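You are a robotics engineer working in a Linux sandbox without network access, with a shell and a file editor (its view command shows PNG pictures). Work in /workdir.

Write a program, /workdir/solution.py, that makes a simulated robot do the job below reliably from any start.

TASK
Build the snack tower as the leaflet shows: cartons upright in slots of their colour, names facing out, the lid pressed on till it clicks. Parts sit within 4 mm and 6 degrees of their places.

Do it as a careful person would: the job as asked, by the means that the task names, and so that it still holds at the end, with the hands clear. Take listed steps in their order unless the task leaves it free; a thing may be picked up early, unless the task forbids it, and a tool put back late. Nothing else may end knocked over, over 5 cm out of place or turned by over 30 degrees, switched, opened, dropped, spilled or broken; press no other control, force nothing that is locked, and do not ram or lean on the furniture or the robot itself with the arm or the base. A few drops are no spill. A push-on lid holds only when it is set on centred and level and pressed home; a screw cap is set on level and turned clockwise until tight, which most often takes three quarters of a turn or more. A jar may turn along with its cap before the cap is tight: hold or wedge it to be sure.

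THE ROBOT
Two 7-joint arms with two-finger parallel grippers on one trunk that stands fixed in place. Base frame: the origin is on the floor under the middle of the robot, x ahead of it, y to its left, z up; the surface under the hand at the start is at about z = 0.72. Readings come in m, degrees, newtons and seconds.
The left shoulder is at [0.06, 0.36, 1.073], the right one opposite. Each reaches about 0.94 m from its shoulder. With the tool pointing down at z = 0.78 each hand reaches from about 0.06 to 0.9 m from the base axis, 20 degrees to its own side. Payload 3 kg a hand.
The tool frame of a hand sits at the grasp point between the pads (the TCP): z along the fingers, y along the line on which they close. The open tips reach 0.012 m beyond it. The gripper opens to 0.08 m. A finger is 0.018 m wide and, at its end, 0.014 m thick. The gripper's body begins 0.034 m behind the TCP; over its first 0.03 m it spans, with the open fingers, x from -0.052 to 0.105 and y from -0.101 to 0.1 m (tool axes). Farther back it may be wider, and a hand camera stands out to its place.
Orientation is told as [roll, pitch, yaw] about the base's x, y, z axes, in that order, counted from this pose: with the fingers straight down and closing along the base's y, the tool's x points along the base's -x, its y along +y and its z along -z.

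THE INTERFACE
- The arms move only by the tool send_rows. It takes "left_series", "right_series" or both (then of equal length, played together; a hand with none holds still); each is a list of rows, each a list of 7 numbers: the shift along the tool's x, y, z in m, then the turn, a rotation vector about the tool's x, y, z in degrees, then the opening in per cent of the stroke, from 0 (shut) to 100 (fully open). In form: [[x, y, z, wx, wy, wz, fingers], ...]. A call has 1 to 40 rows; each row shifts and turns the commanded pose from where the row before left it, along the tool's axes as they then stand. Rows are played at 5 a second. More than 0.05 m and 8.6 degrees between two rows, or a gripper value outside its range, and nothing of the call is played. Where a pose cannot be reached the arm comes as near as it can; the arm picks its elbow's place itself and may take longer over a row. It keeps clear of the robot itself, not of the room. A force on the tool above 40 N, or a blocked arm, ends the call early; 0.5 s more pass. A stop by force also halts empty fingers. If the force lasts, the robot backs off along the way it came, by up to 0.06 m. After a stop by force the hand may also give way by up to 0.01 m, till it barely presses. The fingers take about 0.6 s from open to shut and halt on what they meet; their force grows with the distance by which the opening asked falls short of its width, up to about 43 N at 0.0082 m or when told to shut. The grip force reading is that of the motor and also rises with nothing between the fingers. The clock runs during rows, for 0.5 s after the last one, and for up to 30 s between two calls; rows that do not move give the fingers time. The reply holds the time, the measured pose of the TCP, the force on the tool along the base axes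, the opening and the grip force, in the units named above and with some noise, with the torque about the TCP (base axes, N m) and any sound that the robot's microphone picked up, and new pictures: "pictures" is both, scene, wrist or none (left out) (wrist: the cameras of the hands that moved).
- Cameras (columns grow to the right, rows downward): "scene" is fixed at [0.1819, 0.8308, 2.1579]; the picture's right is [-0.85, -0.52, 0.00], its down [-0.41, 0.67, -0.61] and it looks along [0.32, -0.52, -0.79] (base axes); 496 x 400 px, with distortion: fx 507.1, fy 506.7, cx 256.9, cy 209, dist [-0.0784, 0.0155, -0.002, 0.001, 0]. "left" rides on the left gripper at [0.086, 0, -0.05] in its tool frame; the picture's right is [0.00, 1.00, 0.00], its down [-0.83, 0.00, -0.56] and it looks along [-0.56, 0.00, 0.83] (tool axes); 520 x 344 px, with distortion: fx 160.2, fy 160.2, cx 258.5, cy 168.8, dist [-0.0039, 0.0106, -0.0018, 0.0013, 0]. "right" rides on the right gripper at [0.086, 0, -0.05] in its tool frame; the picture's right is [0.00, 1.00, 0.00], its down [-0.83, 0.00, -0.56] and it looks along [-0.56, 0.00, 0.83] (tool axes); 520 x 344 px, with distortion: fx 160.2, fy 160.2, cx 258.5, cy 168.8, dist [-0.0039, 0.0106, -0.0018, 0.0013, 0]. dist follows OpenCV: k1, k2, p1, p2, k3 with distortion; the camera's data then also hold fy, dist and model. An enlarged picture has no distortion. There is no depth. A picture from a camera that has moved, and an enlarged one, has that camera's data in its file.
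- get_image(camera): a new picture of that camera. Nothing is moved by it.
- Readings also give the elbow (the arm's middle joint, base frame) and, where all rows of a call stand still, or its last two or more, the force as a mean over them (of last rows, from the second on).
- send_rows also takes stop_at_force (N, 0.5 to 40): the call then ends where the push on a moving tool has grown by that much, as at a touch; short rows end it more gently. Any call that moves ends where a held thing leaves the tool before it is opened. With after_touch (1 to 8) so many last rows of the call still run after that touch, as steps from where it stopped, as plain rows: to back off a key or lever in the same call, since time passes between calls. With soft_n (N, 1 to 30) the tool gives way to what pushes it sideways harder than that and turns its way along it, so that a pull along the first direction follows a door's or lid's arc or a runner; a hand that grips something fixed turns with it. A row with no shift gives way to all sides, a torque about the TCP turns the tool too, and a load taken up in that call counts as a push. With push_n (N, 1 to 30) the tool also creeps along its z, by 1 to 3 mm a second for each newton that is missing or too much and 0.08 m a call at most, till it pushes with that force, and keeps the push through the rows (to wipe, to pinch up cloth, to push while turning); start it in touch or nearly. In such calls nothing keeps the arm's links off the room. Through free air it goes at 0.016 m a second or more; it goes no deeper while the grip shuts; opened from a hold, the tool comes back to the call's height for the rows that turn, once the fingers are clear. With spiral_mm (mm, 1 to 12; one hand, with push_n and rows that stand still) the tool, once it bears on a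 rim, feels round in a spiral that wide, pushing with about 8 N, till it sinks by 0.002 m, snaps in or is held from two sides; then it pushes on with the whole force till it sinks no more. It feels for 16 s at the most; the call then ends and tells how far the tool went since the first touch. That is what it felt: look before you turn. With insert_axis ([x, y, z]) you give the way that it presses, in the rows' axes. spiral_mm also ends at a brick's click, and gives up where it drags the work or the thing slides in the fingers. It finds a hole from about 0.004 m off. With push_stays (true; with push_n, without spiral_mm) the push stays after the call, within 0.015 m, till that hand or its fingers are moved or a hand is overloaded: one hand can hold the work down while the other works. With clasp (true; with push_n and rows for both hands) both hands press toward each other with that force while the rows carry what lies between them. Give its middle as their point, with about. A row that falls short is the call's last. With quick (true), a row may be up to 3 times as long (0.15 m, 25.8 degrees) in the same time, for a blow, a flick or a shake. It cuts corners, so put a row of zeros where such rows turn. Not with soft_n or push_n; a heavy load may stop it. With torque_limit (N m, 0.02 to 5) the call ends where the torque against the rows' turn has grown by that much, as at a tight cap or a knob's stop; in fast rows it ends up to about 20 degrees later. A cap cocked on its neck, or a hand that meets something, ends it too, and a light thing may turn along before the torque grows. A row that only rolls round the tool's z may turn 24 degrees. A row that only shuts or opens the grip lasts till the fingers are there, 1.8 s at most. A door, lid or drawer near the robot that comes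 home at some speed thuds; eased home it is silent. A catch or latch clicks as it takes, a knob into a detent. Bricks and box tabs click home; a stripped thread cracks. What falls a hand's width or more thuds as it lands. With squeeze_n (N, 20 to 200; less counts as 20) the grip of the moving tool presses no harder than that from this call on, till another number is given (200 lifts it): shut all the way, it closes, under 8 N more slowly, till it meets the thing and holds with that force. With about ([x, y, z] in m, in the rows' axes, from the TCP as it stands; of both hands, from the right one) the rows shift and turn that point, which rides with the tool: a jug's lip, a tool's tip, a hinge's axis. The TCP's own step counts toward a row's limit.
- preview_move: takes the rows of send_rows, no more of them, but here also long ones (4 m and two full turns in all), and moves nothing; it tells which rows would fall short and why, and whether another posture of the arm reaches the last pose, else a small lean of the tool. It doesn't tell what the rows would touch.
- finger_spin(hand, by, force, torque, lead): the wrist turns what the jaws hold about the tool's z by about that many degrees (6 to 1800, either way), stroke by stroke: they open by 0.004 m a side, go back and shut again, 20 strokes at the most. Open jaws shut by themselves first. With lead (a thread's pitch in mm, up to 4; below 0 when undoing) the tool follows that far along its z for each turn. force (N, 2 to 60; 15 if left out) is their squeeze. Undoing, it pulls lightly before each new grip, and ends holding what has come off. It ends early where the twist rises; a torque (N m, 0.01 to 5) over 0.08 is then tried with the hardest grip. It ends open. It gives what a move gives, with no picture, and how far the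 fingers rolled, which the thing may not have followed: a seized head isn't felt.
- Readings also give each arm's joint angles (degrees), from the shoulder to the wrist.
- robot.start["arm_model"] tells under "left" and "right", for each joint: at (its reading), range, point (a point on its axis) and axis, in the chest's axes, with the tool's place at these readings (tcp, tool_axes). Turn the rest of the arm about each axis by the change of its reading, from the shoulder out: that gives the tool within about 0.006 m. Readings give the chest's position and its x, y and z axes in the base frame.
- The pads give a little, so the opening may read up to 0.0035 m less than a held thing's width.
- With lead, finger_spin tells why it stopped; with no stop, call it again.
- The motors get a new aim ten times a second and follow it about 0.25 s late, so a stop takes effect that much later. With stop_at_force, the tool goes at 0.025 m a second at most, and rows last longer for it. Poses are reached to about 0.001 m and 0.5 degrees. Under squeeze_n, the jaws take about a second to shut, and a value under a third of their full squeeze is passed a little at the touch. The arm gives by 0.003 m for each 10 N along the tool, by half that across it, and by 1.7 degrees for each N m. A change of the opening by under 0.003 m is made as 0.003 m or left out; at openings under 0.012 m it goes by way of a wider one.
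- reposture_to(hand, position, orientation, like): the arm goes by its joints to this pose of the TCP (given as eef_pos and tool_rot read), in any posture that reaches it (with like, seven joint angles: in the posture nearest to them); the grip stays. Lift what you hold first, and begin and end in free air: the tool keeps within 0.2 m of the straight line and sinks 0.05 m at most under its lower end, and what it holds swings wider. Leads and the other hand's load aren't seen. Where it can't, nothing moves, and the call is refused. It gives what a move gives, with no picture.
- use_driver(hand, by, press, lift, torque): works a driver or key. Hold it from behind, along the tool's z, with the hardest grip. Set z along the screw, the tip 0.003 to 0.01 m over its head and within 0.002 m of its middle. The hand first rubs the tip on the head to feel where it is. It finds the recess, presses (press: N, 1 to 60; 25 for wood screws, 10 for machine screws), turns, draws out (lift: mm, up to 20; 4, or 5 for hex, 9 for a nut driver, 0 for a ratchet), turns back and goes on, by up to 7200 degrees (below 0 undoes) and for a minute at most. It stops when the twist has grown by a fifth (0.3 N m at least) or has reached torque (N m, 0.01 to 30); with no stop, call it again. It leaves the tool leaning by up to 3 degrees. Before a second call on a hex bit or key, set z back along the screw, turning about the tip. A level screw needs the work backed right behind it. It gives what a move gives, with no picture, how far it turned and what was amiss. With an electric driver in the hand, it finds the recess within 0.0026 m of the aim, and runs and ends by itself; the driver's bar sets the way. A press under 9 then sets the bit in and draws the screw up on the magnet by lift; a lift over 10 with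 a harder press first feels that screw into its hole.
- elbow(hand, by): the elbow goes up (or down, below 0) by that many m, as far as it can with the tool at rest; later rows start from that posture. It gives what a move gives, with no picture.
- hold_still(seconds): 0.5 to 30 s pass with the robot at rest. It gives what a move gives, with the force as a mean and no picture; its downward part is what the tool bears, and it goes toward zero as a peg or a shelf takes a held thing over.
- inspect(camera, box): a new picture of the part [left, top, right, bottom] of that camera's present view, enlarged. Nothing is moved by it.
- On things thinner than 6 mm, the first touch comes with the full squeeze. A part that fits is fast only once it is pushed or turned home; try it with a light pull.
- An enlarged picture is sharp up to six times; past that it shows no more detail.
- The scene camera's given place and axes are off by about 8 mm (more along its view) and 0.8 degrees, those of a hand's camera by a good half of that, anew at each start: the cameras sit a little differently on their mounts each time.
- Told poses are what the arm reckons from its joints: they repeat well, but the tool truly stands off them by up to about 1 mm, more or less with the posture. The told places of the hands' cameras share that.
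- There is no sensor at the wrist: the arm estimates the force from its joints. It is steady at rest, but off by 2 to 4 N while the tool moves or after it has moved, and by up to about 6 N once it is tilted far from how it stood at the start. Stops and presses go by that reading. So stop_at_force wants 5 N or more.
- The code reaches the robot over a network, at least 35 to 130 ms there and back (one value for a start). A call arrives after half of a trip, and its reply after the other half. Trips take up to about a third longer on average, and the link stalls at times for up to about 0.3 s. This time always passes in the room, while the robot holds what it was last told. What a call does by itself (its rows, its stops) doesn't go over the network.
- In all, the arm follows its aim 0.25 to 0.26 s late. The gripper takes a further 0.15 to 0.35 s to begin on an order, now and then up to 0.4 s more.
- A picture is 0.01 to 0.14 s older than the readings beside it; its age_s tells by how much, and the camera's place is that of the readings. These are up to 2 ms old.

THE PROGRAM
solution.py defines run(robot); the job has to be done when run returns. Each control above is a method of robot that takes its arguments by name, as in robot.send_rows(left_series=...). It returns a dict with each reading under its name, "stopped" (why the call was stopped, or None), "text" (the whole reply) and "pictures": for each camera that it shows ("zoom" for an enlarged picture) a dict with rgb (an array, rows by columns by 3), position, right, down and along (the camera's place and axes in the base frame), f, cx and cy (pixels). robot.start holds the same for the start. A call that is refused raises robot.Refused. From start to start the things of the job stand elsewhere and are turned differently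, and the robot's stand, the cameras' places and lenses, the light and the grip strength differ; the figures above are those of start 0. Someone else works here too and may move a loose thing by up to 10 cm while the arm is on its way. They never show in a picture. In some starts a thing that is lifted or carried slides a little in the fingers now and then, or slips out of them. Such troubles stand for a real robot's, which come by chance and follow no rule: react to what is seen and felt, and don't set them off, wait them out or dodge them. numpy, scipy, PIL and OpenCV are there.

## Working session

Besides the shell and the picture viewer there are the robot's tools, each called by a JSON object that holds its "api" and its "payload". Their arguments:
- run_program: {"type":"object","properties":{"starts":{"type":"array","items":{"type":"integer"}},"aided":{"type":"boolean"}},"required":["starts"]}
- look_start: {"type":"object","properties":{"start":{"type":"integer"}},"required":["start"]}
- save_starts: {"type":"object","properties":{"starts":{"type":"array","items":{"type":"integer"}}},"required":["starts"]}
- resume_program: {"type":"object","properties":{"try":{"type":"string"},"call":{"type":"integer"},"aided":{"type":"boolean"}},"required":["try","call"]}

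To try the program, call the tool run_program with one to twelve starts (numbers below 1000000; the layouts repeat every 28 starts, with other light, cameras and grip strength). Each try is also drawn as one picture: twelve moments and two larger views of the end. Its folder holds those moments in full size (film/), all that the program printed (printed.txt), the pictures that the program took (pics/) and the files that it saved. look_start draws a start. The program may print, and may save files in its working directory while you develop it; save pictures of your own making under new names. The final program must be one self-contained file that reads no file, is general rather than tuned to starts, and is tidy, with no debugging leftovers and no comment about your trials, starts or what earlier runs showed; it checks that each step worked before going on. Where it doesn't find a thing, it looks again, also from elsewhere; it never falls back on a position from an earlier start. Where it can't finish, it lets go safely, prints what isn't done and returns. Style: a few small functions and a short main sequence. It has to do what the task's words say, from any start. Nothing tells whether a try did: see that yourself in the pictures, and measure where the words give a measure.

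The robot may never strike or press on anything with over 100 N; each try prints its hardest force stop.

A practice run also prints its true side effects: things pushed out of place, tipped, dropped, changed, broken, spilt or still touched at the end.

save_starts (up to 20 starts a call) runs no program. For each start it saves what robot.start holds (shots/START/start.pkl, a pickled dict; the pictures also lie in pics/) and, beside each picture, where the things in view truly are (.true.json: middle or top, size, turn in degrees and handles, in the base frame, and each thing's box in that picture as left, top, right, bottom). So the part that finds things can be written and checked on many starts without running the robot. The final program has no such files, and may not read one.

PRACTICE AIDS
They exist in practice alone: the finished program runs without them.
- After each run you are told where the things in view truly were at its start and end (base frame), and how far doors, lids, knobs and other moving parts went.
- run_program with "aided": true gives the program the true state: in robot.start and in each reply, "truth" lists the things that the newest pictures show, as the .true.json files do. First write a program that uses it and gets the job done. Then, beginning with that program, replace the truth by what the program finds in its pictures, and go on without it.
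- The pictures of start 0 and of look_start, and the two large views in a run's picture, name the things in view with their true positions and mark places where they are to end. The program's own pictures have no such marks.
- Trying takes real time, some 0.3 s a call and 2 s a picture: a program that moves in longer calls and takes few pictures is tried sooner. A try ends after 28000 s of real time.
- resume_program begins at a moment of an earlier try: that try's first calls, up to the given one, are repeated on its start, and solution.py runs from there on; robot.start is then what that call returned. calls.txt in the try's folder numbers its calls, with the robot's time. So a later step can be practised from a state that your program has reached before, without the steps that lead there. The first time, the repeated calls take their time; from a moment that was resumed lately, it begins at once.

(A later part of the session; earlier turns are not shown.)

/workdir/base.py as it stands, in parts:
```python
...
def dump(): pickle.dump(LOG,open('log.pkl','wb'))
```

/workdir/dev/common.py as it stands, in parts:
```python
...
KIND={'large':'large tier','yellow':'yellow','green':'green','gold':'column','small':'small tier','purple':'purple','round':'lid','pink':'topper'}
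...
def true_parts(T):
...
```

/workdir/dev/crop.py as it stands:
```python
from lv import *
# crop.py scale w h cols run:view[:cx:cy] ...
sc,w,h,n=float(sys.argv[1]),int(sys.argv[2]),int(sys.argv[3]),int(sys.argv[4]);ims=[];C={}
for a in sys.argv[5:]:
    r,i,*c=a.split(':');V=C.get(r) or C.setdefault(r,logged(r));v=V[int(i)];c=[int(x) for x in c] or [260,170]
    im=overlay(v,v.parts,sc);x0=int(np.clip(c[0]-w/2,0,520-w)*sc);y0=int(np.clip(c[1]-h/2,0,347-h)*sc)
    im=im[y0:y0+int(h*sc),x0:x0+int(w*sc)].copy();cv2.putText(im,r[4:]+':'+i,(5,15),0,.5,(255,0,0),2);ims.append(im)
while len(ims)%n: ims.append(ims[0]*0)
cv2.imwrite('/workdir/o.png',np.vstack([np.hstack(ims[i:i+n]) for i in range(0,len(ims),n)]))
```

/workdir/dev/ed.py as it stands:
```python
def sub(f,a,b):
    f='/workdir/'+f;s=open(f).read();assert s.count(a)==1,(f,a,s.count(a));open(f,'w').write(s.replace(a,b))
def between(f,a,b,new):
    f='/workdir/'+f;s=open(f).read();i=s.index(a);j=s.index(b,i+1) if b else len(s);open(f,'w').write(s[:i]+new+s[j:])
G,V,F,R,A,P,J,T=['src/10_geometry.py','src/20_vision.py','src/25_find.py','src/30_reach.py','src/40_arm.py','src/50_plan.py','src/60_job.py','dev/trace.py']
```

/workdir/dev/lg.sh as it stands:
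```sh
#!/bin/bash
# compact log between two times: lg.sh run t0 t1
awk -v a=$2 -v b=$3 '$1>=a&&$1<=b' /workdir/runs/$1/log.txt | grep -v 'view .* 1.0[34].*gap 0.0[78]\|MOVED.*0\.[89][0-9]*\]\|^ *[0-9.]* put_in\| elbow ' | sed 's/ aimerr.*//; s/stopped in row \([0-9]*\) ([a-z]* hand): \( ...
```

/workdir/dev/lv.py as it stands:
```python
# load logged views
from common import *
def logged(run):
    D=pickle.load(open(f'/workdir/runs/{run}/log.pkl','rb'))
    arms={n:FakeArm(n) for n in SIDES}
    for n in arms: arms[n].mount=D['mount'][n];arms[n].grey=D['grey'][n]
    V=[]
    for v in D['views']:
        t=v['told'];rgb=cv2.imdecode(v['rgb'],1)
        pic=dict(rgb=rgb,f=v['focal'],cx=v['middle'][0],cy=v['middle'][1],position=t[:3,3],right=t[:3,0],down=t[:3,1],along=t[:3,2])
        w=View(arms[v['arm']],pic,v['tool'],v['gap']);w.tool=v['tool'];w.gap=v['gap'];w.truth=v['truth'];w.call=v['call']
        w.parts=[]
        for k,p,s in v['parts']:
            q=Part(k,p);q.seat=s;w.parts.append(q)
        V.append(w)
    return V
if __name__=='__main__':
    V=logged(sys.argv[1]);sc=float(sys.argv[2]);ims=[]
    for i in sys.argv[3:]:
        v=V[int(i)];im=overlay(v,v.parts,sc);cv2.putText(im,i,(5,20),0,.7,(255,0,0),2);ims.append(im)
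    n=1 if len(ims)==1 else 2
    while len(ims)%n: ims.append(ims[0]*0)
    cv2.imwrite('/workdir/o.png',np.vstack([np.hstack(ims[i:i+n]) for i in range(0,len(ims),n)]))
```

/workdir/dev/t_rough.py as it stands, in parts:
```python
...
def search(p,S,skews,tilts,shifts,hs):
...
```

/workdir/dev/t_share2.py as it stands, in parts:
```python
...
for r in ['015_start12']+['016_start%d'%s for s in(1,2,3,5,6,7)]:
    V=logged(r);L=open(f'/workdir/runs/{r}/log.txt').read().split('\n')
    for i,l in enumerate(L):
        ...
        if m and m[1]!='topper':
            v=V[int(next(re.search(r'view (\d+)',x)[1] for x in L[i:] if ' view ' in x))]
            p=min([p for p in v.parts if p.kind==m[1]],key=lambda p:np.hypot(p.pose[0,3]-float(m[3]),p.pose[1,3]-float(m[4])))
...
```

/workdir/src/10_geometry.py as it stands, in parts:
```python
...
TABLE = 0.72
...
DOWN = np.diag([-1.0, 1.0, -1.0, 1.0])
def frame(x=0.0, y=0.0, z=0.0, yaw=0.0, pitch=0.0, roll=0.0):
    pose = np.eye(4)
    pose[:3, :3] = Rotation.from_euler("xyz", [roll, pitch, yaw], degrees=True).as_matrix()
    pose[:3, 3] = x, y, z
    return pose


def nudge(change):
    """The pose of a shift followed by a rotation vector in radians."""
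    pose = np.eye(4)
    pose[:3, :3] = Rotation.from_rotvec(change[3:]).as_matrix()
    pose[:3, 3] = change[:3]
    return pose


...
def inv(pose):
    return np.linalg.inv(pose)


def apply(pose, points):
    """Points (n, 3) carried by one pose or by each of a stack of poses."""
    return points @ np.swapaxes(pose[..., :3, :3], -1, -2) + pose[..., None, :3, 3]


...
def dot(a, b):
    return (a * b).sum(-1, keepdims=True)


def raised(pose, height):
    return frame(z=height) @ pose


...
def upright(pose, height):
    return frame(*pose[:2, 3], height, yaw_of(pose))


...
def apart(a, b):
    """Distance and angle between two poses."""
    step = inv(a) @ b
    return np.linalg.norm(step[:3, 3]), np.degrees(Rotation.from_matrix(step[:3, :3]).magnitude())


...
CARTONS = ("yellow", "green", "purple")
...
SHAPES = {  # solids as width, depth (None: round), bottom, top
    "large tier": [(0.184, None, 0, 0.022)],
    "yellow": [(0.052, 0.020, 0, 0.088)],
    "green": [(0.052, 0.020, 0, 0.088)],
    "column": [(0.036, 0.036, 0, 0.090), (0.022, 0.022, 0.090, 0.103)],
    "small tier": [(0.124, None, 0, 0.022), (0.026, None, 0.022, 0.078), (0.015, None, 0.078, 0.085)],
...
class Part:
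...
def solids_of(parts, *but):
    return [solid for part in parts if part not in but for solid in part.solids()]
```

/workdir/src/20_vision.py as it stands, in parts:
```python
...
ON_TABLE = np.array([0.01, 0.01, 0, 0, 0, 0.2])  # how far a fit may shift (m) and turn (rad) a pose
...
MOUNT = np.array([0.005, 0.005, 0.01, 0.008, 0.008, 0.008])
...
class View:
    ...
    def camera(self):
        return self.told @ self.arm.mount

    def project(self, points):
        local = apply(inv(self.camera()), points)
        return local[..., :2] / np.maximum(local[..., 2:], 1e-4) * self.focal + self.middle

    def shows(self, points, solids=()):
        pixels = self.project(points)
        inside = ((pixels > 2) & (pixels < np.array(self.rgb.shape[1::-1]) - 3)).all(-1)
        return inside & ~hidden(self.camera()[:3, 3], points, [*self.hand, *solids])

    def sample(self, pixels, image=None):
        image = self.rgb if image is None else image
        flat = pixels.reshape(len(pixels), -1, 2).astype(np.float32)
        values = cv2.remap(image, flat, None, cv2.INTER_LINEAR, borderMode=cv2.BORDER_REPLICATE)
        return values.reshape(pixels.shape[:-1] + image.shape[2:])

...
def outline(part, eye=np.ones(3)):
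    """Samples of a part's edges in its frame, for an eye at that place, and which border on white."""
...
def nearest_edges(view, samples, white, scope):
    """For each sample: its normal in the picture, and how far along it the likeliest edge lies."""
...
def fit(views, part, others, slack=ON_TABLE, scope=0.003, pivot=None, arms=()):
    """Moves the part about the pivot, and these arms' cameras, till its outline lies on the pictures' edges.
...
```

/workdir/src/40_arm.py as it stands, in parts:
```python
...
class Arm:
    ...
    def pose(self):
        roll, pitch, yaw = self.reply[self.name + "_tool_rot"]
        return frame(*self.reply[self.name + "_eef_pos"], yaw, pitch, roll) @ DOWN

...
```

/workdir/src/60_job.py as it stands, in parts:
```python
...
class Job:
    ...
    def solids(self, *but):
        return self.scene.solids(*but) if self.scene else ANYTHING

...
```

View /workdir/runs/021_start29/film.png

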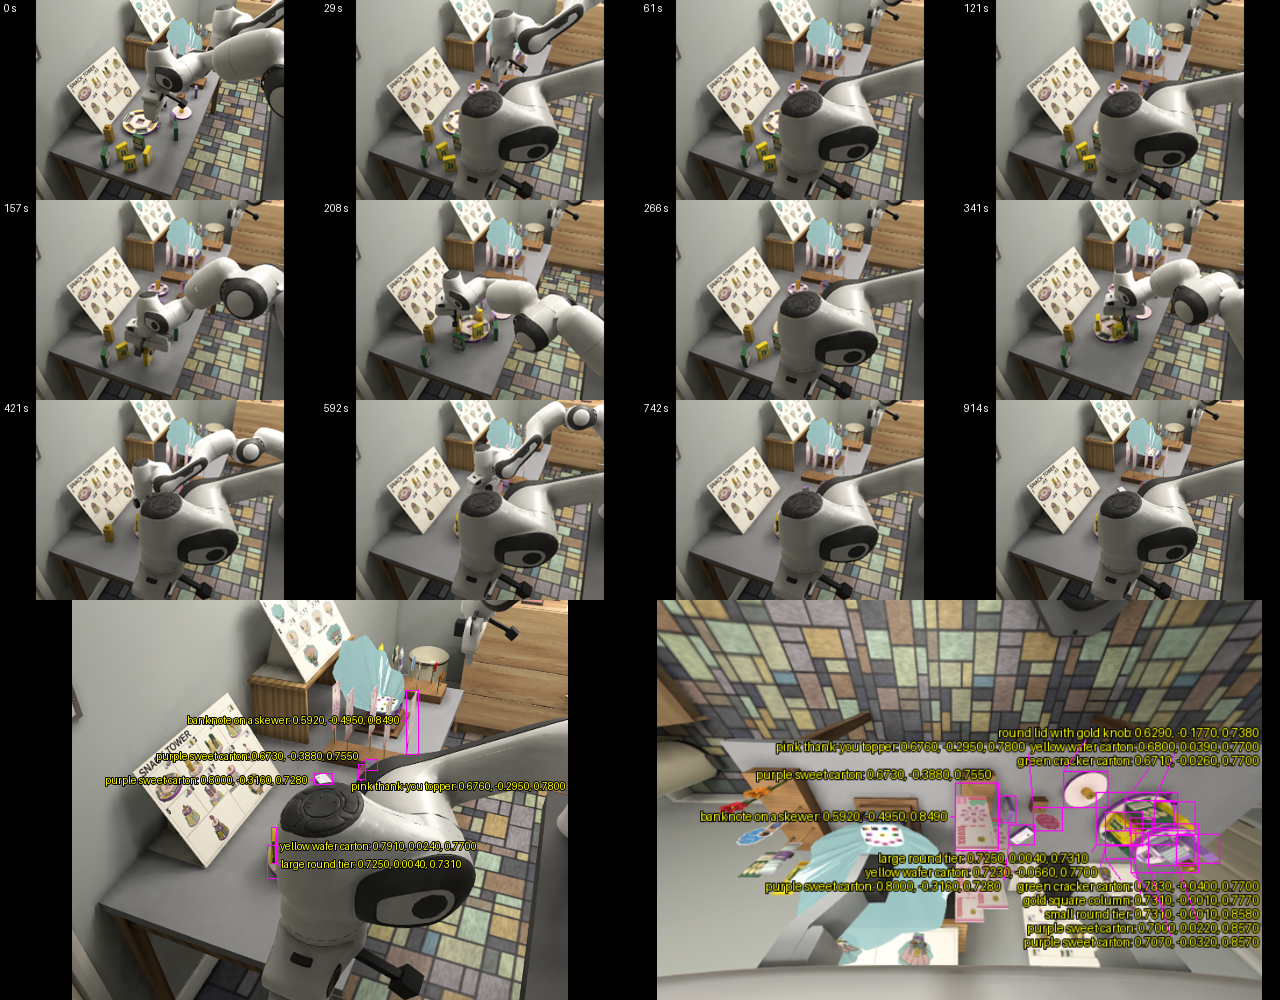

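```bash
cd /workdir && dev/lg.sh 021_start29 125 215; echo; dev/lg.sh 021_start29 345 380; echo; dev/lg.sh 021_start29 425 446;  dev/lg.sh 021_start29 660 700 | head -20
```

```text
129 v16 c46 e1  confirm yellow 0.99 [0.2 0.6 0.0 | 0.0 0.0 0.7] ERR [-0.5 -0.7 0. ] yaw 1
139 v17 c51 e2  measure_load yellow 0.84 [1.4 0.2 -2.0 | -0.1 0.7 -0.2] ERR [-1.1 -2.9 -2. ] yaw -1
 hold [0.7 0.1 -1.0 | -0.0 0.3 -0.1] ERR [-0.6 -2. -1. ] yaw -0
 confirm large tier 0.96 [0.9 0.1 0.0 | 0.0 0.0 -0.0] ERR [-1.1 0.4 0. ] yaw -0
143 v18 c54 e3  measure_load yellow 0.90 [5.0 0.2 -1.3 | -0.2 -1.3 0.6] ERR [-3.2 -5.8 -2.4] yaw 1
 hold [0.7 0.1 -1.0 | -0.0 -0.3 0.1] ERR [-1.3 -2.8 -2.1] yaw 0
150 v19 c60 e0  put_in yellow 0.96 [-0.6 0.4 -0.6 | 0.3 0.6 0.2] ERR [-0.5 -0.9 -0.6] yaw 0
 take yellow cost 0.2 side 1 tilt 10 w20 (0.6665 0.1901 0.7200 y92.7 t0.0) -> 1 (0.7230 -0.0656 0.7260 y-7.1 t0.0) call 60
153 v20 c62 e34  confirm yellow 1.00 [-1.1 -0.3 0.0 | 0.0 0.0 -0.4] ERR [-0.2 -1. 0. ] yaw 0
164 v21 c67 e16  measure_load yellow 0.77 [-1.1 -0.2 -1.6 | -0.0 1.1 -1.5] ERR [-1.1 -0.2 -1.2] yaw -1
 hold [-0.5 -0.1 -0.8 | -0.0 0.5 -0.8] ERR [-1. -0.2 -0.4] yaw -0
 confirm large tier 0.95 [0.2 0.1 0.0 | 0.0 0.0 -0.1] ERR [-1.2 -0.9 0. ] yaw -0
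168 v22 c70 e12  measure_load yellow 0.84 [0.1 -0.2 -0.9 | 0.3 0.3 -1.1] ERR [-0.3 -1.3 -0.3] yaw -2 tilt 1
 hold [0.1 -0.1 -0.8 | 0.0 0.3 -0.8] ERR [-0.2 -1. -0.2] yaw -2 tilt 1
175 v23 c76 e14  put_in yellow 0.97 [0.9 -0.3 -0.4 | 0.2 -0.2 0.7] ERR [-0.5 -1.4 -0.4] yaw -1
 take yellow cost 0.4 side 1 tilt 10 w20 (0.7834 0.2075 0.7200 y-120.1 t0.0) -> 2 (0.7909 0.0238 0.7260 y112.8 t0.0) call
186 v24 c80 e56  confirm yellow 0.98 [-1.2 0.1 0.0 | 0.0 0.0 -0.4] ERR [0.1 0.5 0. ] yaw -1
197 v25 c85 e16  measure_load yellow 0.94 [-7.4 -0.7 -2.6 | -0.0 1.5 0.1] ERR [ 3.3 -7.2 -1.5] yaw 0
 hold [-3.7 -0.3 -1.3 | -0.0 0.7 0.1] ERR [ 1.7 -4.4 -0.1] yaw -0
 confirm large tier 0.89 [-0.6 0.5 0.0 | 0.0 0.0 0.1] ERR [-0.4 -0.8 0. ] yaw -0
202 v26 c88 e15  measure_load yellow 0.88 [-3.3 -0.4 -1.3 | 0.0 0.7 0.3] ERR [ 2.8 -6.7 -2.2] yaw 0 tilt 1
 hold [-3.3 -0.3 -1.3 | 0.0 0.7 0.1] ERR [ 2.7 -6.7 -2.2] yaw 0 tilt 1
 !call 90 left row 4 the force on the tool F [-0.4, -0.2, 2.0] [0.7889, 0.0285, 0.8182] gap 0.0189
205 v27 c92 e16  measure_load yellow 0.94 [0.3 0.0 0.3 | -0.1 -0.1 0.2] ERR [ 3.3 -6.1 -1.4] yaw -0 tilt 2
 hold [0.3 0.0 0.3 | -0.1 -0.1 0.2] ERR [ 3.3 -6.1 -1.4] yaw -0 tilt 2
 !call 94 left row 6 the force on the tool F [1.1, 1.7, 1.9] [0.7893, 0.0278, 0.8177] gap 0.0189
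209 v28 c96 e16  measure_load yellow 0.91 [2.4 -0.4 0.0 | -0.1 -1.4 0.1] ERR [ 3.4 -6.4 -1.6] yaw 0 tilt 3
 hold [2.4 -0.4 0.0 | -0.1 -1.4 0.1] ERR [ 3.4 -6.4 -1.6] yaw 0 tilt 3
 !call 98 left row 6 the force on the tool F [-0.6, 0.7, -0.4] [0.789, 0.0296, 0.818] gap 0.0189
213 v29 c100 e19  measure_load yellow 0.92 [0.5 0.1 -0.1 | 0.0 -0.4 0.2] ERR [ 3.4 -5.9 -1.5] yaw 1 tilt 1
 hold [0.5 0.1 -0.1 | 0.0 -0.4 0.2] ERR [ 3.4 -5.9 -1.5] yaw 1 tilt 1

345 v51 c179 e8  put_in green 0.80 [-1.1 0.3 -0.2 | 0.1 0.1 -0.4] ERR [ 0. 0.5 -0.2] yaw -1
 take green cost 0.0 side 1 tilt 0 w20 (0.8368 0.2641 0.7200 y-73.1 t0.0) -> 2 (0.7392 0.0632 0.7260 y172.8 t0.0) call 179
348 v52 c181 e4  confirm green 0.90 [0.4 1.6 0.0 | 0.0 0.0 -0.3] ERR [ 0.4 -0.8 0. ] yaw -0
359 v53 c186 e49  measure_load green 0.82 [2.6 0.8 -3.2 | 0.2 0.8 -0.2] ERR [-3.1 -1. -2.8] yaw -0
 hold [1.3 0.4 -1.6 | 0.1 0.4 -0.1] ERR [-1.5 -0.8 -1.2] yaw -0
 confirm large tier 0.81 [0.0 0.0 0.0 | 0.0 0.0 -0.0] ERR [-1.1 0.1 0. ] yaw -0
363 v54 c189 e50  measure_load green 0.82 [1.0 0.2 -2.2 | -0.0 1.1 0.2] ERR [-3.9 -0.5 -3.5] yaw 0 tilt 1
 hold [1.0 0.2 -1.6 | -0.0 0.4 0.1] ERR [-3.3 -0.5 -2.9] yaw 0 tilt 1
 !call 191 left row 6 the force on the tool F [0.1, 0.1, -0.7] [0.7421, 0.0636, 0.8159] gap 0.0187
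367 v55 c193 e50  measure_load green 0.79 [-0.8 -0.0 1.9 | -0.4 -0.8 0.8] ERR [-2. -0.8 -0.9] yaw 0 tilt 1
 hold [-0.8 -0.0 1.9 | -0.4 -0.8 0.8] ERR [-2. -0.8 -0.9] yaw 0 tilt 1
 !call 195 left row 6 the force on the tool F [0.8, -0.5, 0.8] [0.7405, 0.064, 0.8147] gap 0.0187
371 v56 c197 e53  measure_load green 0.80 [0.4 -0.2 0.2 | -0.1 -0.3 -0.1] ERR [-2.1 -1.4 -1. ] yaw 1 tilt 1
 hold [0.4 -0.2 0.2 | -0.1 -0.3 -0.1] ERR [-2.1 -1.4 -1. ] yaw 1 tilt 1
 !call 199 left row 5 the force on the tool F [0.5, 0.1, -0.5] [0.7427, 0.0632, 0.8171] gap 0.0187
374 v57 c201 e51  measure_load green 0.78 [0.9 -0.6 -1.1 | -0.0 0.4 -0.3] ERR [-2.7 -0.7 -1.4] yaw 1
 hold [0.9 -0.6 -1.1 | -0.0 0.4 -0.3] ERR [-2.7 -0.7 -1.4] yaw 1

425 v63 c230 e42  put_in green 0.80 [-1.7 0.5 -0.5 | 0.2 0.2 0.1] ERR [-0.8 -0.9 -0.5] yaw 1
 take column cost 3.1 side 1 tilt 30 w36 (0.8965 0.1366 0.7200 y13.9 t0.0) -> 0 (0.7315 -0.0008 0.7260 y-127.0 t0.0) call
439 v64 c233 e16  confirm column 0.80 [1.1 0.1 0.0 | 0.0 0.0 0.3] ERR [0.5 0. 0.5] yaw -91
 !call 237 left row 4 the held thing left th F [0.5, 2.2, 1.4] [0.8971, 0.1354, 0.9058] gap 0.0
 RAISED Surprise stopped in row 4 (left hand): the held thing left the tool; the commanded pose is now the measured one
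 empty_hands call 237
 survey call 237
666 v92 c348 e41  confirm purple 0.87 [-0.4 -0.0 0.0 | 0.0 0.0 1.8] ERR [0.4 0.2 0. ] yaw 1
 put_down call 351
679 v93 c353 e7  measure_load purple 0.97 [-0.4 3.8 -3.0 | -0.3 0.1 -2.6] ERR [-3.2 2.5 -3.4] yaw 0
 hold [-0.2 1.9 -1.5 | -0.2 0.0 -1.3] ERR [-1.4 1.6 -1.9] yaw 1
685 v94 c358 e5  confirm purple 0.69 [-0.4 -2.5 0.0 | 0.0 0.0 -0.7] ERR [ 0.1 -0.5 0. ] yaw 1
 take purple cost 0.7 side -1 tilt 0 w38 (0.7651 -0.2865 0.7200 y58.1 t0.0) -> 2 (0.7617 -0.0256 0.8220 y52.1 t0.0) call 3
686 v95 c360 e1  confirm purple 0.70 [0.2 -0.2 0.0 | 0.0 0.0 -2.1] ERR [ 0.4 -0.5 0. ] yaw -1
 MOVED call 364 purple sweet carton [0.767, -0.289, 0.755] 56.0 tilt 2
 !call 364 right row 4 the held thing left th F [1.2, -0.7, 1.4] [0.7654, -0.2871, 0.8716] gap 0.0323
 RAISED Surprise stopped in row 4 (right hand): the held thing left the tool; the commanded pose is now the measured one
 empty_hands call 364
 survey call 364
```

```bash
cd /workdir/dev && python3 crop.py 3 130 170 3 021_start29:25:260:160 021_start29:26:260:160 021_start29:54:260:160 021_start29:17:260:160 021_start29:18:260:160 021_start29:22:260:160
```

```text
(no output)
```

View /workdir/o.png

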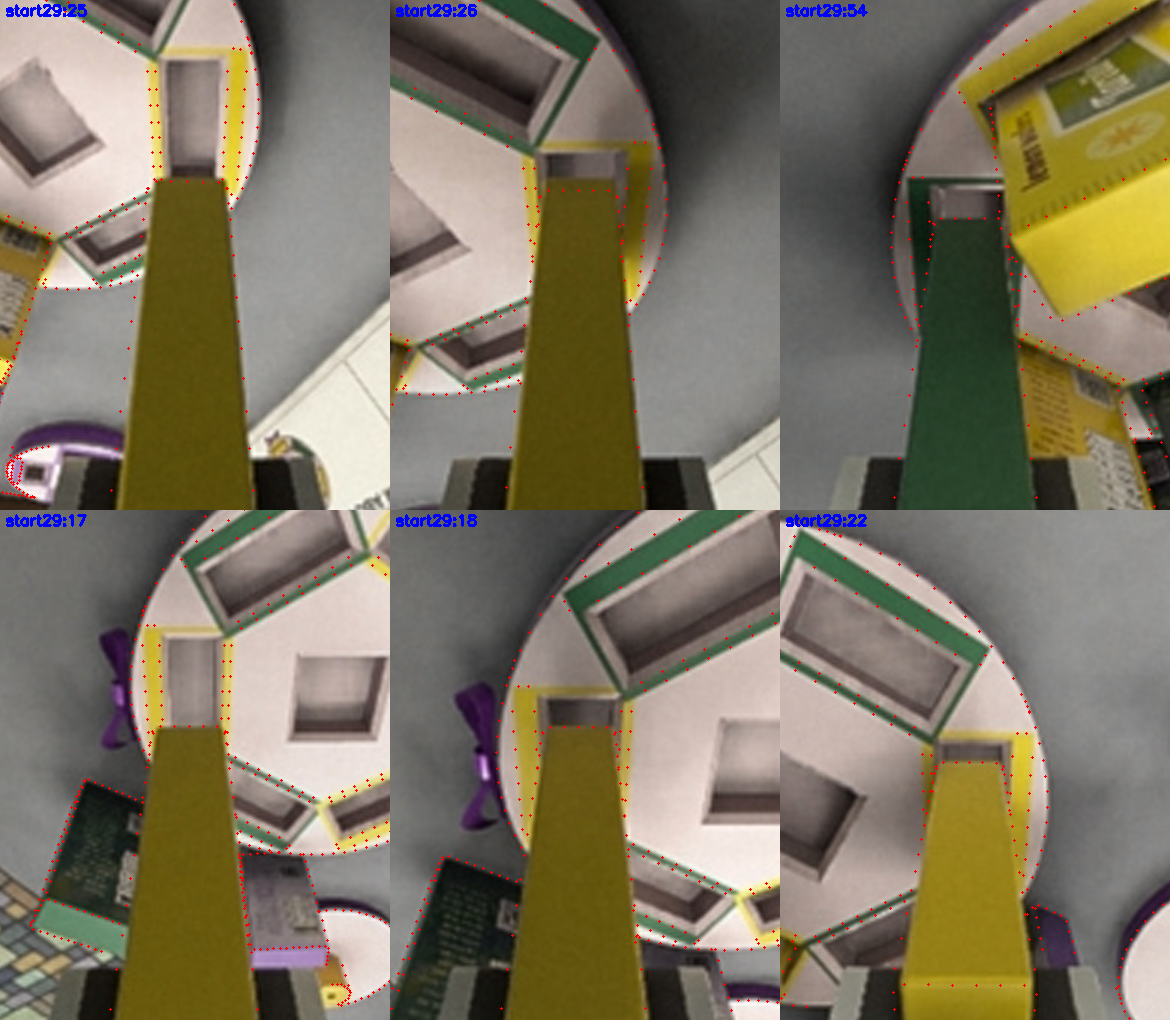

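```bash
cd /workdir/dev && cat > t_inhand.py <<'EOF'
import common,re
from lv import *
def held(runs):
    cases=[]
    for r in runs:
        V=logged(r);L=open(f'/workdir/runs/{r}/log.txt').read().split('\n')
        k=0
        for i,l in enumerate(L):
            m=re.search(r' take (\w+( tier)?) .*tilt (\d+) w(\d+)',l)
            if m: k=0;tilt,w=int(m[3]),int(m[4])
            m=re.search(r'fit measure_load (\w+( tier)?)',l)
            if m:
                v=V[int(next(re.search(r'view (\d+)',x)[1] for x in L[i::-1] if ' view ' in x))]
                p=min([p for p in v.parts if p.kind==m[1]],key=lambda p:np.linalg.norm(p.pose[:3,3]-v.tool[:3,3]+[0,0,.05]))
                if k==0: hold=inv(p.pose)@v.tool
                T=[t for t in v.truth if KIND.get(t['name'].split()[0])==p.kind]
                if T and k<2:
                    t=min(T,key=lambda t:np.linalg.norm(t['centre']-v.tool[:3,3]))
                    cases.append(dict(r=r,v=v,n=V.index(v),p=p,hold=hold,t=t,k=k,tilt=tilt,w=w))
                k+=1
    return cases
def cen(kind,P): return apply(P,np.array([[0,0,(SHAPES[kind][-1][3] if kind!='topper' else .109)/2]]))[0]
def err(c,P):
    lev=upright(c['v'].tool@DOWN,0)@DOWN
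    return (cen(c['p'].kind,P)-c['t']['centre'])@lev[:3,:3]*1000
if __name__=='__main__':
    for c in held(sys.argv[1:]):
        e=err(c,c['v'].tool@inv(c['hold']))
        if np.abs(e).max()>1.9 or (c['t'].get('tilt') or 0)>1: print(c['r'],c['n'],c['p'].kind,c['k'],'w',c['w'],'gap',c['v'].gap,'tilt',c['tilt'],(-e).round(1),c['t'].get('tilt'))
EOF
OMP_NUM_THREADS=1 python3 t_inhand.py 021_start29 021_start35 016_start2 016_start7 016_start3 016_start5 016_start6; grep -h " view " ../runs/021*/log.txt | awk '{print $13}' | awk '$1<0.056' | sort | uniq -c | sort -k2 | awk '{printf "%s:%s ",$2,$1}'
```

```text
021_start29 74 column 0 w 36 gap 0.036 tilt 35 [-1.9 -0.3  0. ] 0
021_start29 90 purple 1 w 38 gap 0.0373 tilt 20 [2.1 0.1 0.5] 0
021_start35 40 green 1 w 20 gap 0.0179 tilt 0 [ 0.7  0.8 -0.9] 2
016_start2 38 green 0 w 20 gap 0.0157 tilt 0 [1.8 0.3 2.1] 0
016_start7 27 green 0 w 20 gap 0.019 tilt 0 [1.9 0.5 0.1] 0
016_start7 51 purple 0 w 38 gap 0.0374 tilt 0 [2.2 0.  0.8] 0
016_start7 52 purple 1 w 38 gap 0.0374 tilt 0 [2.2 0.  1.4] 0
016_start7 60 purple 1 w 38 gap 0.0374 tilt 10 [ 2.  -0.4  0.4] 0
016_start7 67 topper 0 w 2 gap 0.0013 tilt 0 [-0.6 -0.2  3.6] 1
016_start7 68 topper 1 w 2 gap 0.0013 tilt 0 [-1.6 -0.   3.2] 1
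016_start3 19 yellow 0 w 20 gap 0.0189 tilt 10 [ 2.1 -0.5  1.1] 0
016_start3 20 yellow 1 w 20 gap 0.0189 tilt 10 [ 2.1 -0.3  0.4] 1
016_start3 68 purple 0 w 38 gap 0.0374 tilt 0 [ 2.   0.4 -0.8] 0
016_start5 35 green 0 w 20 gap 0.0179 tilt 0 [ 0.2 -0.1  2.6] 0
016_start5 36 green 1 w 20 gap 0.0179 tilt 0 [0.4 0.1 2.2] 0
016_start6 54 purple 1 w 38 gap 0.0384 tilt 20 [-1.6 -0.4  0.2] 2
0.0:2 0.0013:2 0.0088:2 0.0143:2 0.0179:5 0.0185:2 0.0187:10 0.0189:12 0.019:3 0.0192:4 0.0234:2 0.0254:1 0.0255:2 0.0257:1 0.0258:2 0.0259:2 0.026:3 0.0261:1 0.0262:1 0.0299:2 0.0304:1 0.0306:1 0.0307:4 0.0312:1 0.0314:1 0.0315:2 0.032:2 0.0354:1 0.036:3 0.0361:2 0.0369:1 0.037:1 0.0372:7 0.0373:4 0.0374:4 0.039:1 0.0419:1 0.0421:1 0.0442:3 0.0443:2 0.0445:1 0.0467:1 0.047:3 0.0476:1 0.048:1 0.0489:1 0.049:3 0.0491:1 0.0494:2 0.0499:7 0.0501:2 0.051:1 0.0514:1 
```

```bash
cd /workdir && cat > /tmp/e4.py <<'EOF'
exec(open('/workdir/dev/ed.py').read())
between(V,'def fit(',None,'''def fit(views, part, others, slack=ON_TABLE, scope=0.003, pivot=None, arms=(), give=0.0):
    """Moves the part about the pivot, and these arms' cameras, till its outline lies on the pictures' edges.

    The part may be squeezed by about `give` a side along the pivot's y.
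    Returns the share of the outline that was found; NaN where too little of it is in view.
    """
    pivot = frame(*part.pose[:3, 3]) if pivot is None else pivot
    offset, mounts = inv(pivot) @ part.pose, [arm.mount for arm in arms]
    slack = np.concatenate([slack] + [MOUNT] * len(arms) + [[give]])
    change, share = np.zeros(len(slack)), 0
    for scope in np.r_[np.geomspace(scope, 0.0005, 7), 0.0004]:
        rows, misses, scales = [], [], []
        for view in views:
            to_camera = inv(view.camera()) @ part.pose
            samples, white = outline(part, inv(to_camera)[:3, 3])
            seen = view.shows(apply(part.pose, samples[:, 0]), others + part.solids())
            if seen.any():
                samples = samples[seen]
                local, lever = apply(to_camera, samples[:, 0]), apply(offset, samples[:, 0])
                pixels = np.maximum(max(scope, give) * view.focal / local[:, 2], 0.8)
                normal, miss = nearest_edges(view, apply(part.pose, samples), white[seen], pixels)
                pull = np.c_[normal, -dot(normal, local[:, :2]) / local[:, 2:]] * view.focal / local[:, 2:]
                own = pull @ (to_camera @ inv(offset))[:3, :3]
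                rows.append(np.hstack([own, np.cross(lever, own)] + [
                    np.c_[-pull, np.cross(pull, local)] * (arm is view.arm) for arm in arms
                ] + [own[:, 1:2] * lever[:, 1:2] / abs(lever[:, 1]).max()]))
                misses.append(miss)
                scales.append(pixels)
        if sum(map(len, rows)) < 15:
            return np.nan
        rows, miss, scale = np.vstack(rows) * slack, np.concatenate(misses), np.concatenate(scales)
        step = np.zeros(len(slack))
        for _ in range(5):
            weighted = rows.T * (miss < 99) / (1.2 * scale ** 2 + 4 * (miss - rows @ step) ** 2)
            step = np.linalg.solve(weighted @ rows + np.eye(len(slack)), weighted @ miss - change)
        change[:-1] += step[:-1]
        share = np.mean(abs(miss - rows @ step) < 1.5 * scale)
        moves = [nudge(move) for move in (change * slack)[:-1].reshape(-1, 6)]
        part.pose = pivot @ moves[0] @ offset
        for arm, mount, move in zip(arms, mounts, moves[1:]):
            arm.mount = mount @ move
    return share


''')
EOF
python3 /tmp/e4.py; cd dev; cat > t_inhand2.py <<'EOF'
from t_inhand import *
C=held('021_start29 021_start35 016_start2 016_start7 016_start3 016_start5 016_start6'.split())
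rng=np.random.default_rng(0)
def key(c): return c['p'].kind[:6]+(':wide' if c['w']>30 and c['p'].kind in CARTONS else '') if c['p'].kind not in('yellow','green') else 'big'+(':wide' if c['w']>30 else '')
def trial(name,slack,give,slide=None,scope=.003):
    R={}
    for c in C:
        v=c['v'];P=v.tool@(nudge(np.array(slide)) if slide else np.eye(4))@inv(c['hold']);q=Part(c['p'].kind,P)
        if slack is not None: common.fit([v],q,solids_of(v.parts,c['p']),np.array(slack),scope,pivot=v.tool,give=give*(q.kind in CARTONS))
        R.setdefault(key(c),[]).append(np.r_[err(c,q.pose),np.degrees(np.arccos(min(1,q.pose[2,2])))])
    print(name,'|',' '.join('%s x%.1f/%.1f z%.1f t%.1f |'%(k,np.sqrt(np.mean(np.array(e)[:,0]**2)),np.abs(e)[:,0].max(),np.sqrt(np.mean(np.array(e)[:,2]**2)),np.max(np.array(e)[:,3])) for k,e in sorted(R.items())))
if __name__=='__main__':
    A=[0.005, 0.001, 0.005, 0.01, 0.12, 0.04];B=[0.001, 0.001, 0.003, 0.01, 0.04, 0.03];D=[0.0005, 0.001, 0.002, 0.01, 0.02, 0.03]
    trial('nominal',None,0)
    trial('old',A,0);trial('A give',A,.001);trial('B give',B,.001);trial('D give',D,.001)
    for n,s in (('z4',[0,0,-.004,0,0,0]),('p4',[0,0,0,0,.07,0]),('x3',[.003,0,0,0,0,0])):
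        trial(n+' A',A,.001,s);trial(n+' B',B,.001,s);trial(n+' D',D,.001,s)
EOF
OMP_NUM_THREADS=1 python3 t_inhand2.py
```

```text
nominal | big x0.9/2.1 z0.9 t1.8 | big:wide x1.0/1.6 z0.6 t1.1 | column x0.8/1.9 z0.6 t0.4 | lid x0.8/1.4 z0.4 t0.5 | purple x0.5/0.8 z0.4 t0.2 | purple:wide x1.2/2.2 z0.6 t2.0 | small  x0.8/1.5 z0.4 t0.3 | topper x0.9/1.6 z1.4 t1.7 |
old | big x4.1/7.7 z3.7 t3.3 | big:wide x2.8/4.4 z2.5 t3.9 | column x0.7/1.5 z0.5 t0.9 | lid x0.9/2.0 z0.8 t1.8 | purple x1.9/2.3 z1.3 t1.0 | purple:wide x2.4/4.2 z2.2 t3.9 | small  x0.6/1.1 z0.8 t0.6 | topper x1.6/3.3 z2.4 t4.3 |
A give | big x1.9/4.1 z1.5 t1.9 | big:wide x2.5/3.8 z2.4 t2.1 | column x0.7/1.5 z0.5 t0.9 | lid x0.9/2.0 z0.8 t1.8 | purple x1.6/2.0 z1.1 t0.9 | purple:wide x2.1/4.8 z1.9 t3.9 | small  x0.6/1.1 z0.8 t0.6 | topper x1.6/3.3 z2.4 t4.3 |
B give | big x1.0/2.1 z0.8 t1.5 | big:wide x1.1/1.7 z1.0 t1.3 | column x0.6/1.5 z0.5 t0.9 | lid x0.8/1.7 z0.7 t1.1 | purple x0.6/0.9 z0.5 t0.5 | purple:wide x1.3/3.0 z1.1 t2.5 | small  x0.6/1.1 z0.8 t0.6 | topper x1.0/2.7 z1.8 t1.6 |
D give | big x1.0/2.0 z0.7 t1.7 | big:wide x0.9/1.6 z0.8 t1.3 | column x0.6/1.5 z0.5 t0.9 | lid x0.6/1.1 z0.7 t1.0 | purple x0.6/0.7 z0.8 t0.4 | purple:wide x1.1/2.2 z0.9 t1.5 | small  x0.6/1.1 z0.8 t0.6 | topper x1.0/2.7 z1.4 t1.2 |
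z4 A | big x1.8/4.3 z3.1 t5.5 | big:wide x2.1/5.0 z3.5 t5.6 | column x0.7/1.5 z1.7 t1.2 | lid x0.7/1.3 z1.2 t6.8 | purple x1.5/2.0 z1.0 t0.9 | purple:wide x2.1/6.4 z4.2 t10.8 | small  x0.6/1.1 z0.8 t0.6 | topper x1.9/3.6 z5.3 t3.4 |
z4 B | big x0.8/1.6 z2.6 t2.9 | big:wide x1.3/2.5 z3.5 t2.7 | column x0.6/1.5 z1.4 t1.0 | lid x0.7/1.4 z0.8 t3.4 | purple x0.4/0.5 z1.0 t0.4 | purple:wide x1.4/3.2 z4.4 t5.1 | small  x0.6/1.1 z0.8 t0.6 | topper x1.6/3.8 z4.8 t2.4 |
z4 D | big x0.8/1.6 z3.0 t1.9 | big:wide x1.3/2.4 z3.4 t2.5 | column x0.5/1.5 z1.4 t1.1 | lid x0.7/1.2 z0.7 t1.0 | purple x0.6/0.7 z1.0 t0.3 | purple:wide x1.5/3.5 z4.4 t2.3 | small  x0.6/1.1 z0.7 t0.6 | topper x0.9/1.7 z4.6 t1.8 |
p4 A | big x3.1/7.4 z1.8 t5.8 | big:wide x3.7/6.4 z1.5 t4.8 | column x1.8/5.0 z0.7 t4.8 | lid x0.9/2.0 z0.9 t1.2 | purple x1.6/2.0 z1.1 t0.9 | purple:wide x2.0/5.5 z1.5 t4.1 | small  x0.6/1.1 z0.8 t0.6 | topper x3.5/5.5 z1.4 t5.7 |
p4 B | big x1.9/4.2 z1.5 t5.7 | big:wide x2.7/5.6 z0.9 t5.0 | column x1.5/3.7 z0.7 t6.4 | lid x0.8/1.8 z0.8 t1.3 | purple x1.1/1.4 z0.6 t2.9 | purple:wide x1.4/2.7 z1.1 t4.2 | small  x0.6/1.1 z0.8 t0.6 | topper x2.8/4.3 z1.5 t5.5 |
p4 D | big x1.8/4.1 z1.5 t5.2 | big:wide x2.8/5.2 z0.8 t5.1 | column x1.5/3.1 z0.8 t5.1 | lid x0.8/1.5 z0.7 t2.5 | purple x1.7/2.0 z0.6 t3.3 | purple:wide x1.4/3.1 z1.1 t4.4 | small  x0.6/1.1 z0.8 t0.9 | topper x2.9/4.4 z1.4 t5.3 |
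x3 A | big x2.3/7.8 z1.4 t4.7 | big:wide x1.8/3.5 z1.5 t3.0 | column x0.8/1.6 z0.5 t3.0 | lid x0.9/2.0 z0.8 t1.2 | purple x1.4/1.9 z1.1 t0.8 | purple:wide x1.7/4.2 z1.4 t3.2 | small  x0.6/1.1 z0.8 t0.6 | topper x3.4/6.4 z2.6 t4.3 |
x3 B | big x2.5/5.0 z1.6 t3.8 | big:wide x1.6/3.5 z1.2 t3.2 | column x1.5/3.4 z1.1 t2.1 | lid x1.6/4.7 z0.9 t2.4 | purple x3.5/4.0 z1.1 t1.2 | purple:wide x2.1/5.1 z1.0 t2.8 | small  x0.6/1.1 z0.7 t0.6 | topper x2.9/4.8 z2.2 t2.0 |
x3 D | big x2.6/4.6 z1.5 t2.1 | big:wide x2.0/4.0 z1.4 t2.8 | column x1.9/3.7 z1.9 t2.2 | lid x2.5/3.9 z1.6 t1.8 | purple x3.5/3.9 z1.2 t0.9 | purple:wide x2.5/4.7 z1.1 t1.8 | small  x1.1/2.6 z0.7 t2.5 | topper x3.0/4.7 z1.9 t1.9 |
```

```bash
cd /workdir/dev; cat > t_inhand3.py <<'EOF'
from t_inhand2 import *
def trial(name,slack,give,dz=0,scope=.003,starts=(0,),pen=0.06):
    R={}
    for c in C:
        if c['p'].kind not in (*CARTONS,'topper'): continue
        v=c['v'];P=raised(v.tool@inv(c['hold']),dz);best=(-1,None)
        for s in starts:
            q=Part(c['p'].kind,raised(P,-s))
            sh=common.fit([v],q,solids_of(v.parts,c['p']),np.array(slack),scope,pivot=upright(v.tool@DOWN,v.tool[2,3]),give=give*(q.kind in CARTONS))-pen*(s!=0)
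            if sh>best[0]: best=sh,q
        q=best[1]
        R.setdefault(key(c),[]).append(np.r_[err(c,q.pose),best[0]])
    print(name,'|',' '.join('%s x%.1f/%.1f z%.1f/%.1f s%.2f |'%(k,np.sqrt(np.mean(np.array(e)[:,0]**2)),np.abs(e)[:,0].max(),np.median(np.abs(e)[:,2]),np.abs(e)[:,2].max(),np.min(np.array(e)[:,3])) for k,e in sorted(R.items())))
S=[0.0003, 0.001, 0.005, 0.01, 0.005, 0.03]
for dz in (0,.004,.008,.013):
    trial('dz%.0f single'%(dz*1000),S,.001,dz,.005)
    trial('dz%.0f multi '%(dz*1000),S,.001,dz,.002,(0,.003,.006,.009,.012,.015))
EOF
OMP_NUM_THREADS=1 python3 t_inhand3.py;  python3 crop.py 2 190 240 3 021_start29:25:260:230 021_start29:53:260:230 021_start29:93:260:230 021_start35:39:260:230 021_start29:90:260:230 021_start29:21:260:230
```

```text
dz0 single | big x0.9/2.1 z0.6/2.2 s0.80 | big:wide x1.0/1.7 z0.5/2.0 s0.78 | purple x0.5/0.7 z0.2/0.4 s1.00 | purple:wide x1.2/2.2 z0.8/2.3 s0.76 | topper x0.9/1.7 z0.8/4.1 s0.85 |
dz0 multi  | big x0.9/2.1 z0.6/13.5 s0.81 | big:wide x1.0/1.7 z0.7/2.1 s0.84 | purple x0.5/0.7 z0.2/0.4 s1.00 | purple:wide x1.2/2.2 z0.8/2.3 s0.78 | topper x0.9/1.7 z0.8/14.3 s0.85 |
dz4 single | big x0.9/2.1 z0.6/10.1 s0.80 | big:wide x0.9/1.7 z0.7/6.8 s0.67 | purple x0.5/0.7 z0.9/1.4 s0.95 | purple:wide x1.2/2.2 z1.2/9.4 s0.62 | topper x0.9/1.6 z1.0/7.2 s0.75 |
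dz4 multi  | big x0.9/2.1 z0.7/10.2 s0.84 | big:wide x1.0/1.7 z0.7/2.7 s0.77 | purple x0.5/0.7 z0.9/1.4 s0.95 | purple:wide x1.2/2.4 z0.9/7.3 s0.78 | topper x0.9/1.7 z0.7/5.2 s0.82 |
dz8 single | big x0.9/2.1 z4.5/13.9 s0.56 | big:wide x1.0/1.7 z9.9/11.8 s0.54 | purple x0.6/0.8 z2.8/4.1 s0.81 | purple:wide x1.2/2.2 z8.4/11.9 s0.62 | topper x0.9/1.7 z5.2/10.4 s0.81 |
dz8 multi  | big x1.0/2.1 z1.1/11.0 s0.80 | big:wide x1.0/1.7 z0.7/11.8 s0.77 | purple x0.5/0.7 z0.2/0.4 s0.94 | purple:wide x1.2/2.2 z1.3/11.2 s0.72 | topper x0.9/1.7 z3.8/10.5 s0.81 |Traceback (most recent call last):
  File "/workdir/dev/t_inhand3.py", line 16, in <module>
    trial('dz%.0f single'%(dz*1000),S,.001,dz,.005)
    ~~~~~^^^^^^^^^^^^^^^^^^^^^^^^^^^^^^^^^^^^^^^^^^
  File "/workdir/dev/t_inhand3.py", line 12, in trial
    R.setdefault(key(c),[]).append(np.r_[err(c,q.pose),best[0]])
                                               ^^^^^^
AttributeError: 'NoneType' object has no attribute 'pose'
```

View /workdir/o.png

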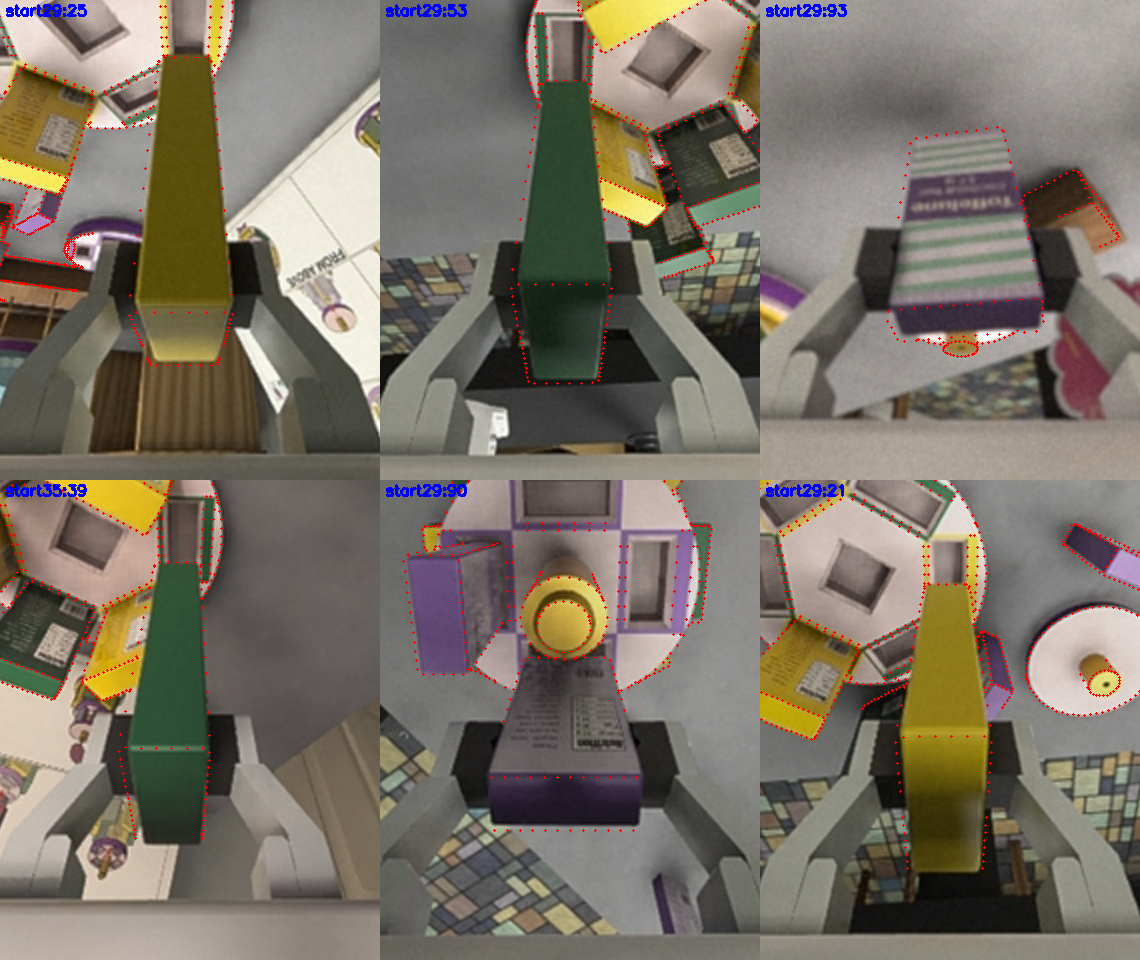

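```bash
cd /workdir/dev; cat > t_art.py <<'EOF'
from lv import *
RUNS='021_start29 021_start35 016_start2 016_start7 016_start3 016_start5 016_start6 015_start12'.split()
def face(kind,nx,ny,m=0.04):
    w,d,_,h=SHAPES[kind][0]
    return np.array([((u-.5)*w,-d/2,(1-v)*h) for v in m+(1-2*m)*(np.arange(ny)+.5)/ny for u in m+(1-2*m)*(np.arange(nx)+.5)/nx])
def samples(nx,ny):
    for r in RUNS:
        V=logged(r)
        for n,v in enumerate(V):
            if not v.parts: continue
            T=true_parts(v.truth);S=solids_of(v.parts)
            for p in v.parts:
                if p.kind in CARTONS and p.seat is None and abs(p.pose[2,3]-TABLE)<1e-4:
                    t=min([t for t in T if t.kind==p.kind],key=lambda t:apart(t.pose,p.pose)[0],default=None)
                    if t is None or apart(t.pose,p.pose)[0]>.003: continue
                    P=p.pose@frame(yaw=180*(apart(t.pose,p.pose)[1]>90))
                    yield r,n,v,p,P,S
if __name__=='__main__':
    A={}
    for r,n,v,p,P,S in samples(1,1):
        for b in (0,1):
            X=apply(P@frame(yaw=180*b),face(p.kind,30,50,0))
            if v.shows(X[::7],S).all():
                U=v.project(X);area=cv2.contourArea(cv2.convexHull(np.float32(U)))
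                if area>900:
                    c=np.log(v.sample(U)/v.arm.grey*100+15);A.setdefault((p.kind,b),[]).append(c)
    ims=[]
    for k in sorted(A):
        m=np.mean(A[k],0);print(k,len(A[k]))
        ims.append(cv2.resize(np.clip((np.exp(m)-15)*1.7,0,255).reshape(50,30,3)[...,::-1].astype(np.uint8),None,fx=5,fy=5,interpolation=cv2.INTER_NEAREST))
    pickle.dump({k:np.mean(A[k],0).reshape(50,30,3) for k in A},open('art.pkl','wb'))
    cv2.imwrite('/workdir/o.png',np.hstack(ims))
EOF
OMP_NUM_THREADS=1 python3 t_art.py
```

```text
('green', 0) 45
('green', 1) 44
('purple', 0) 74
('purple', 1) 74
('yellow', 0) 30
('yellow', 1) 15
```

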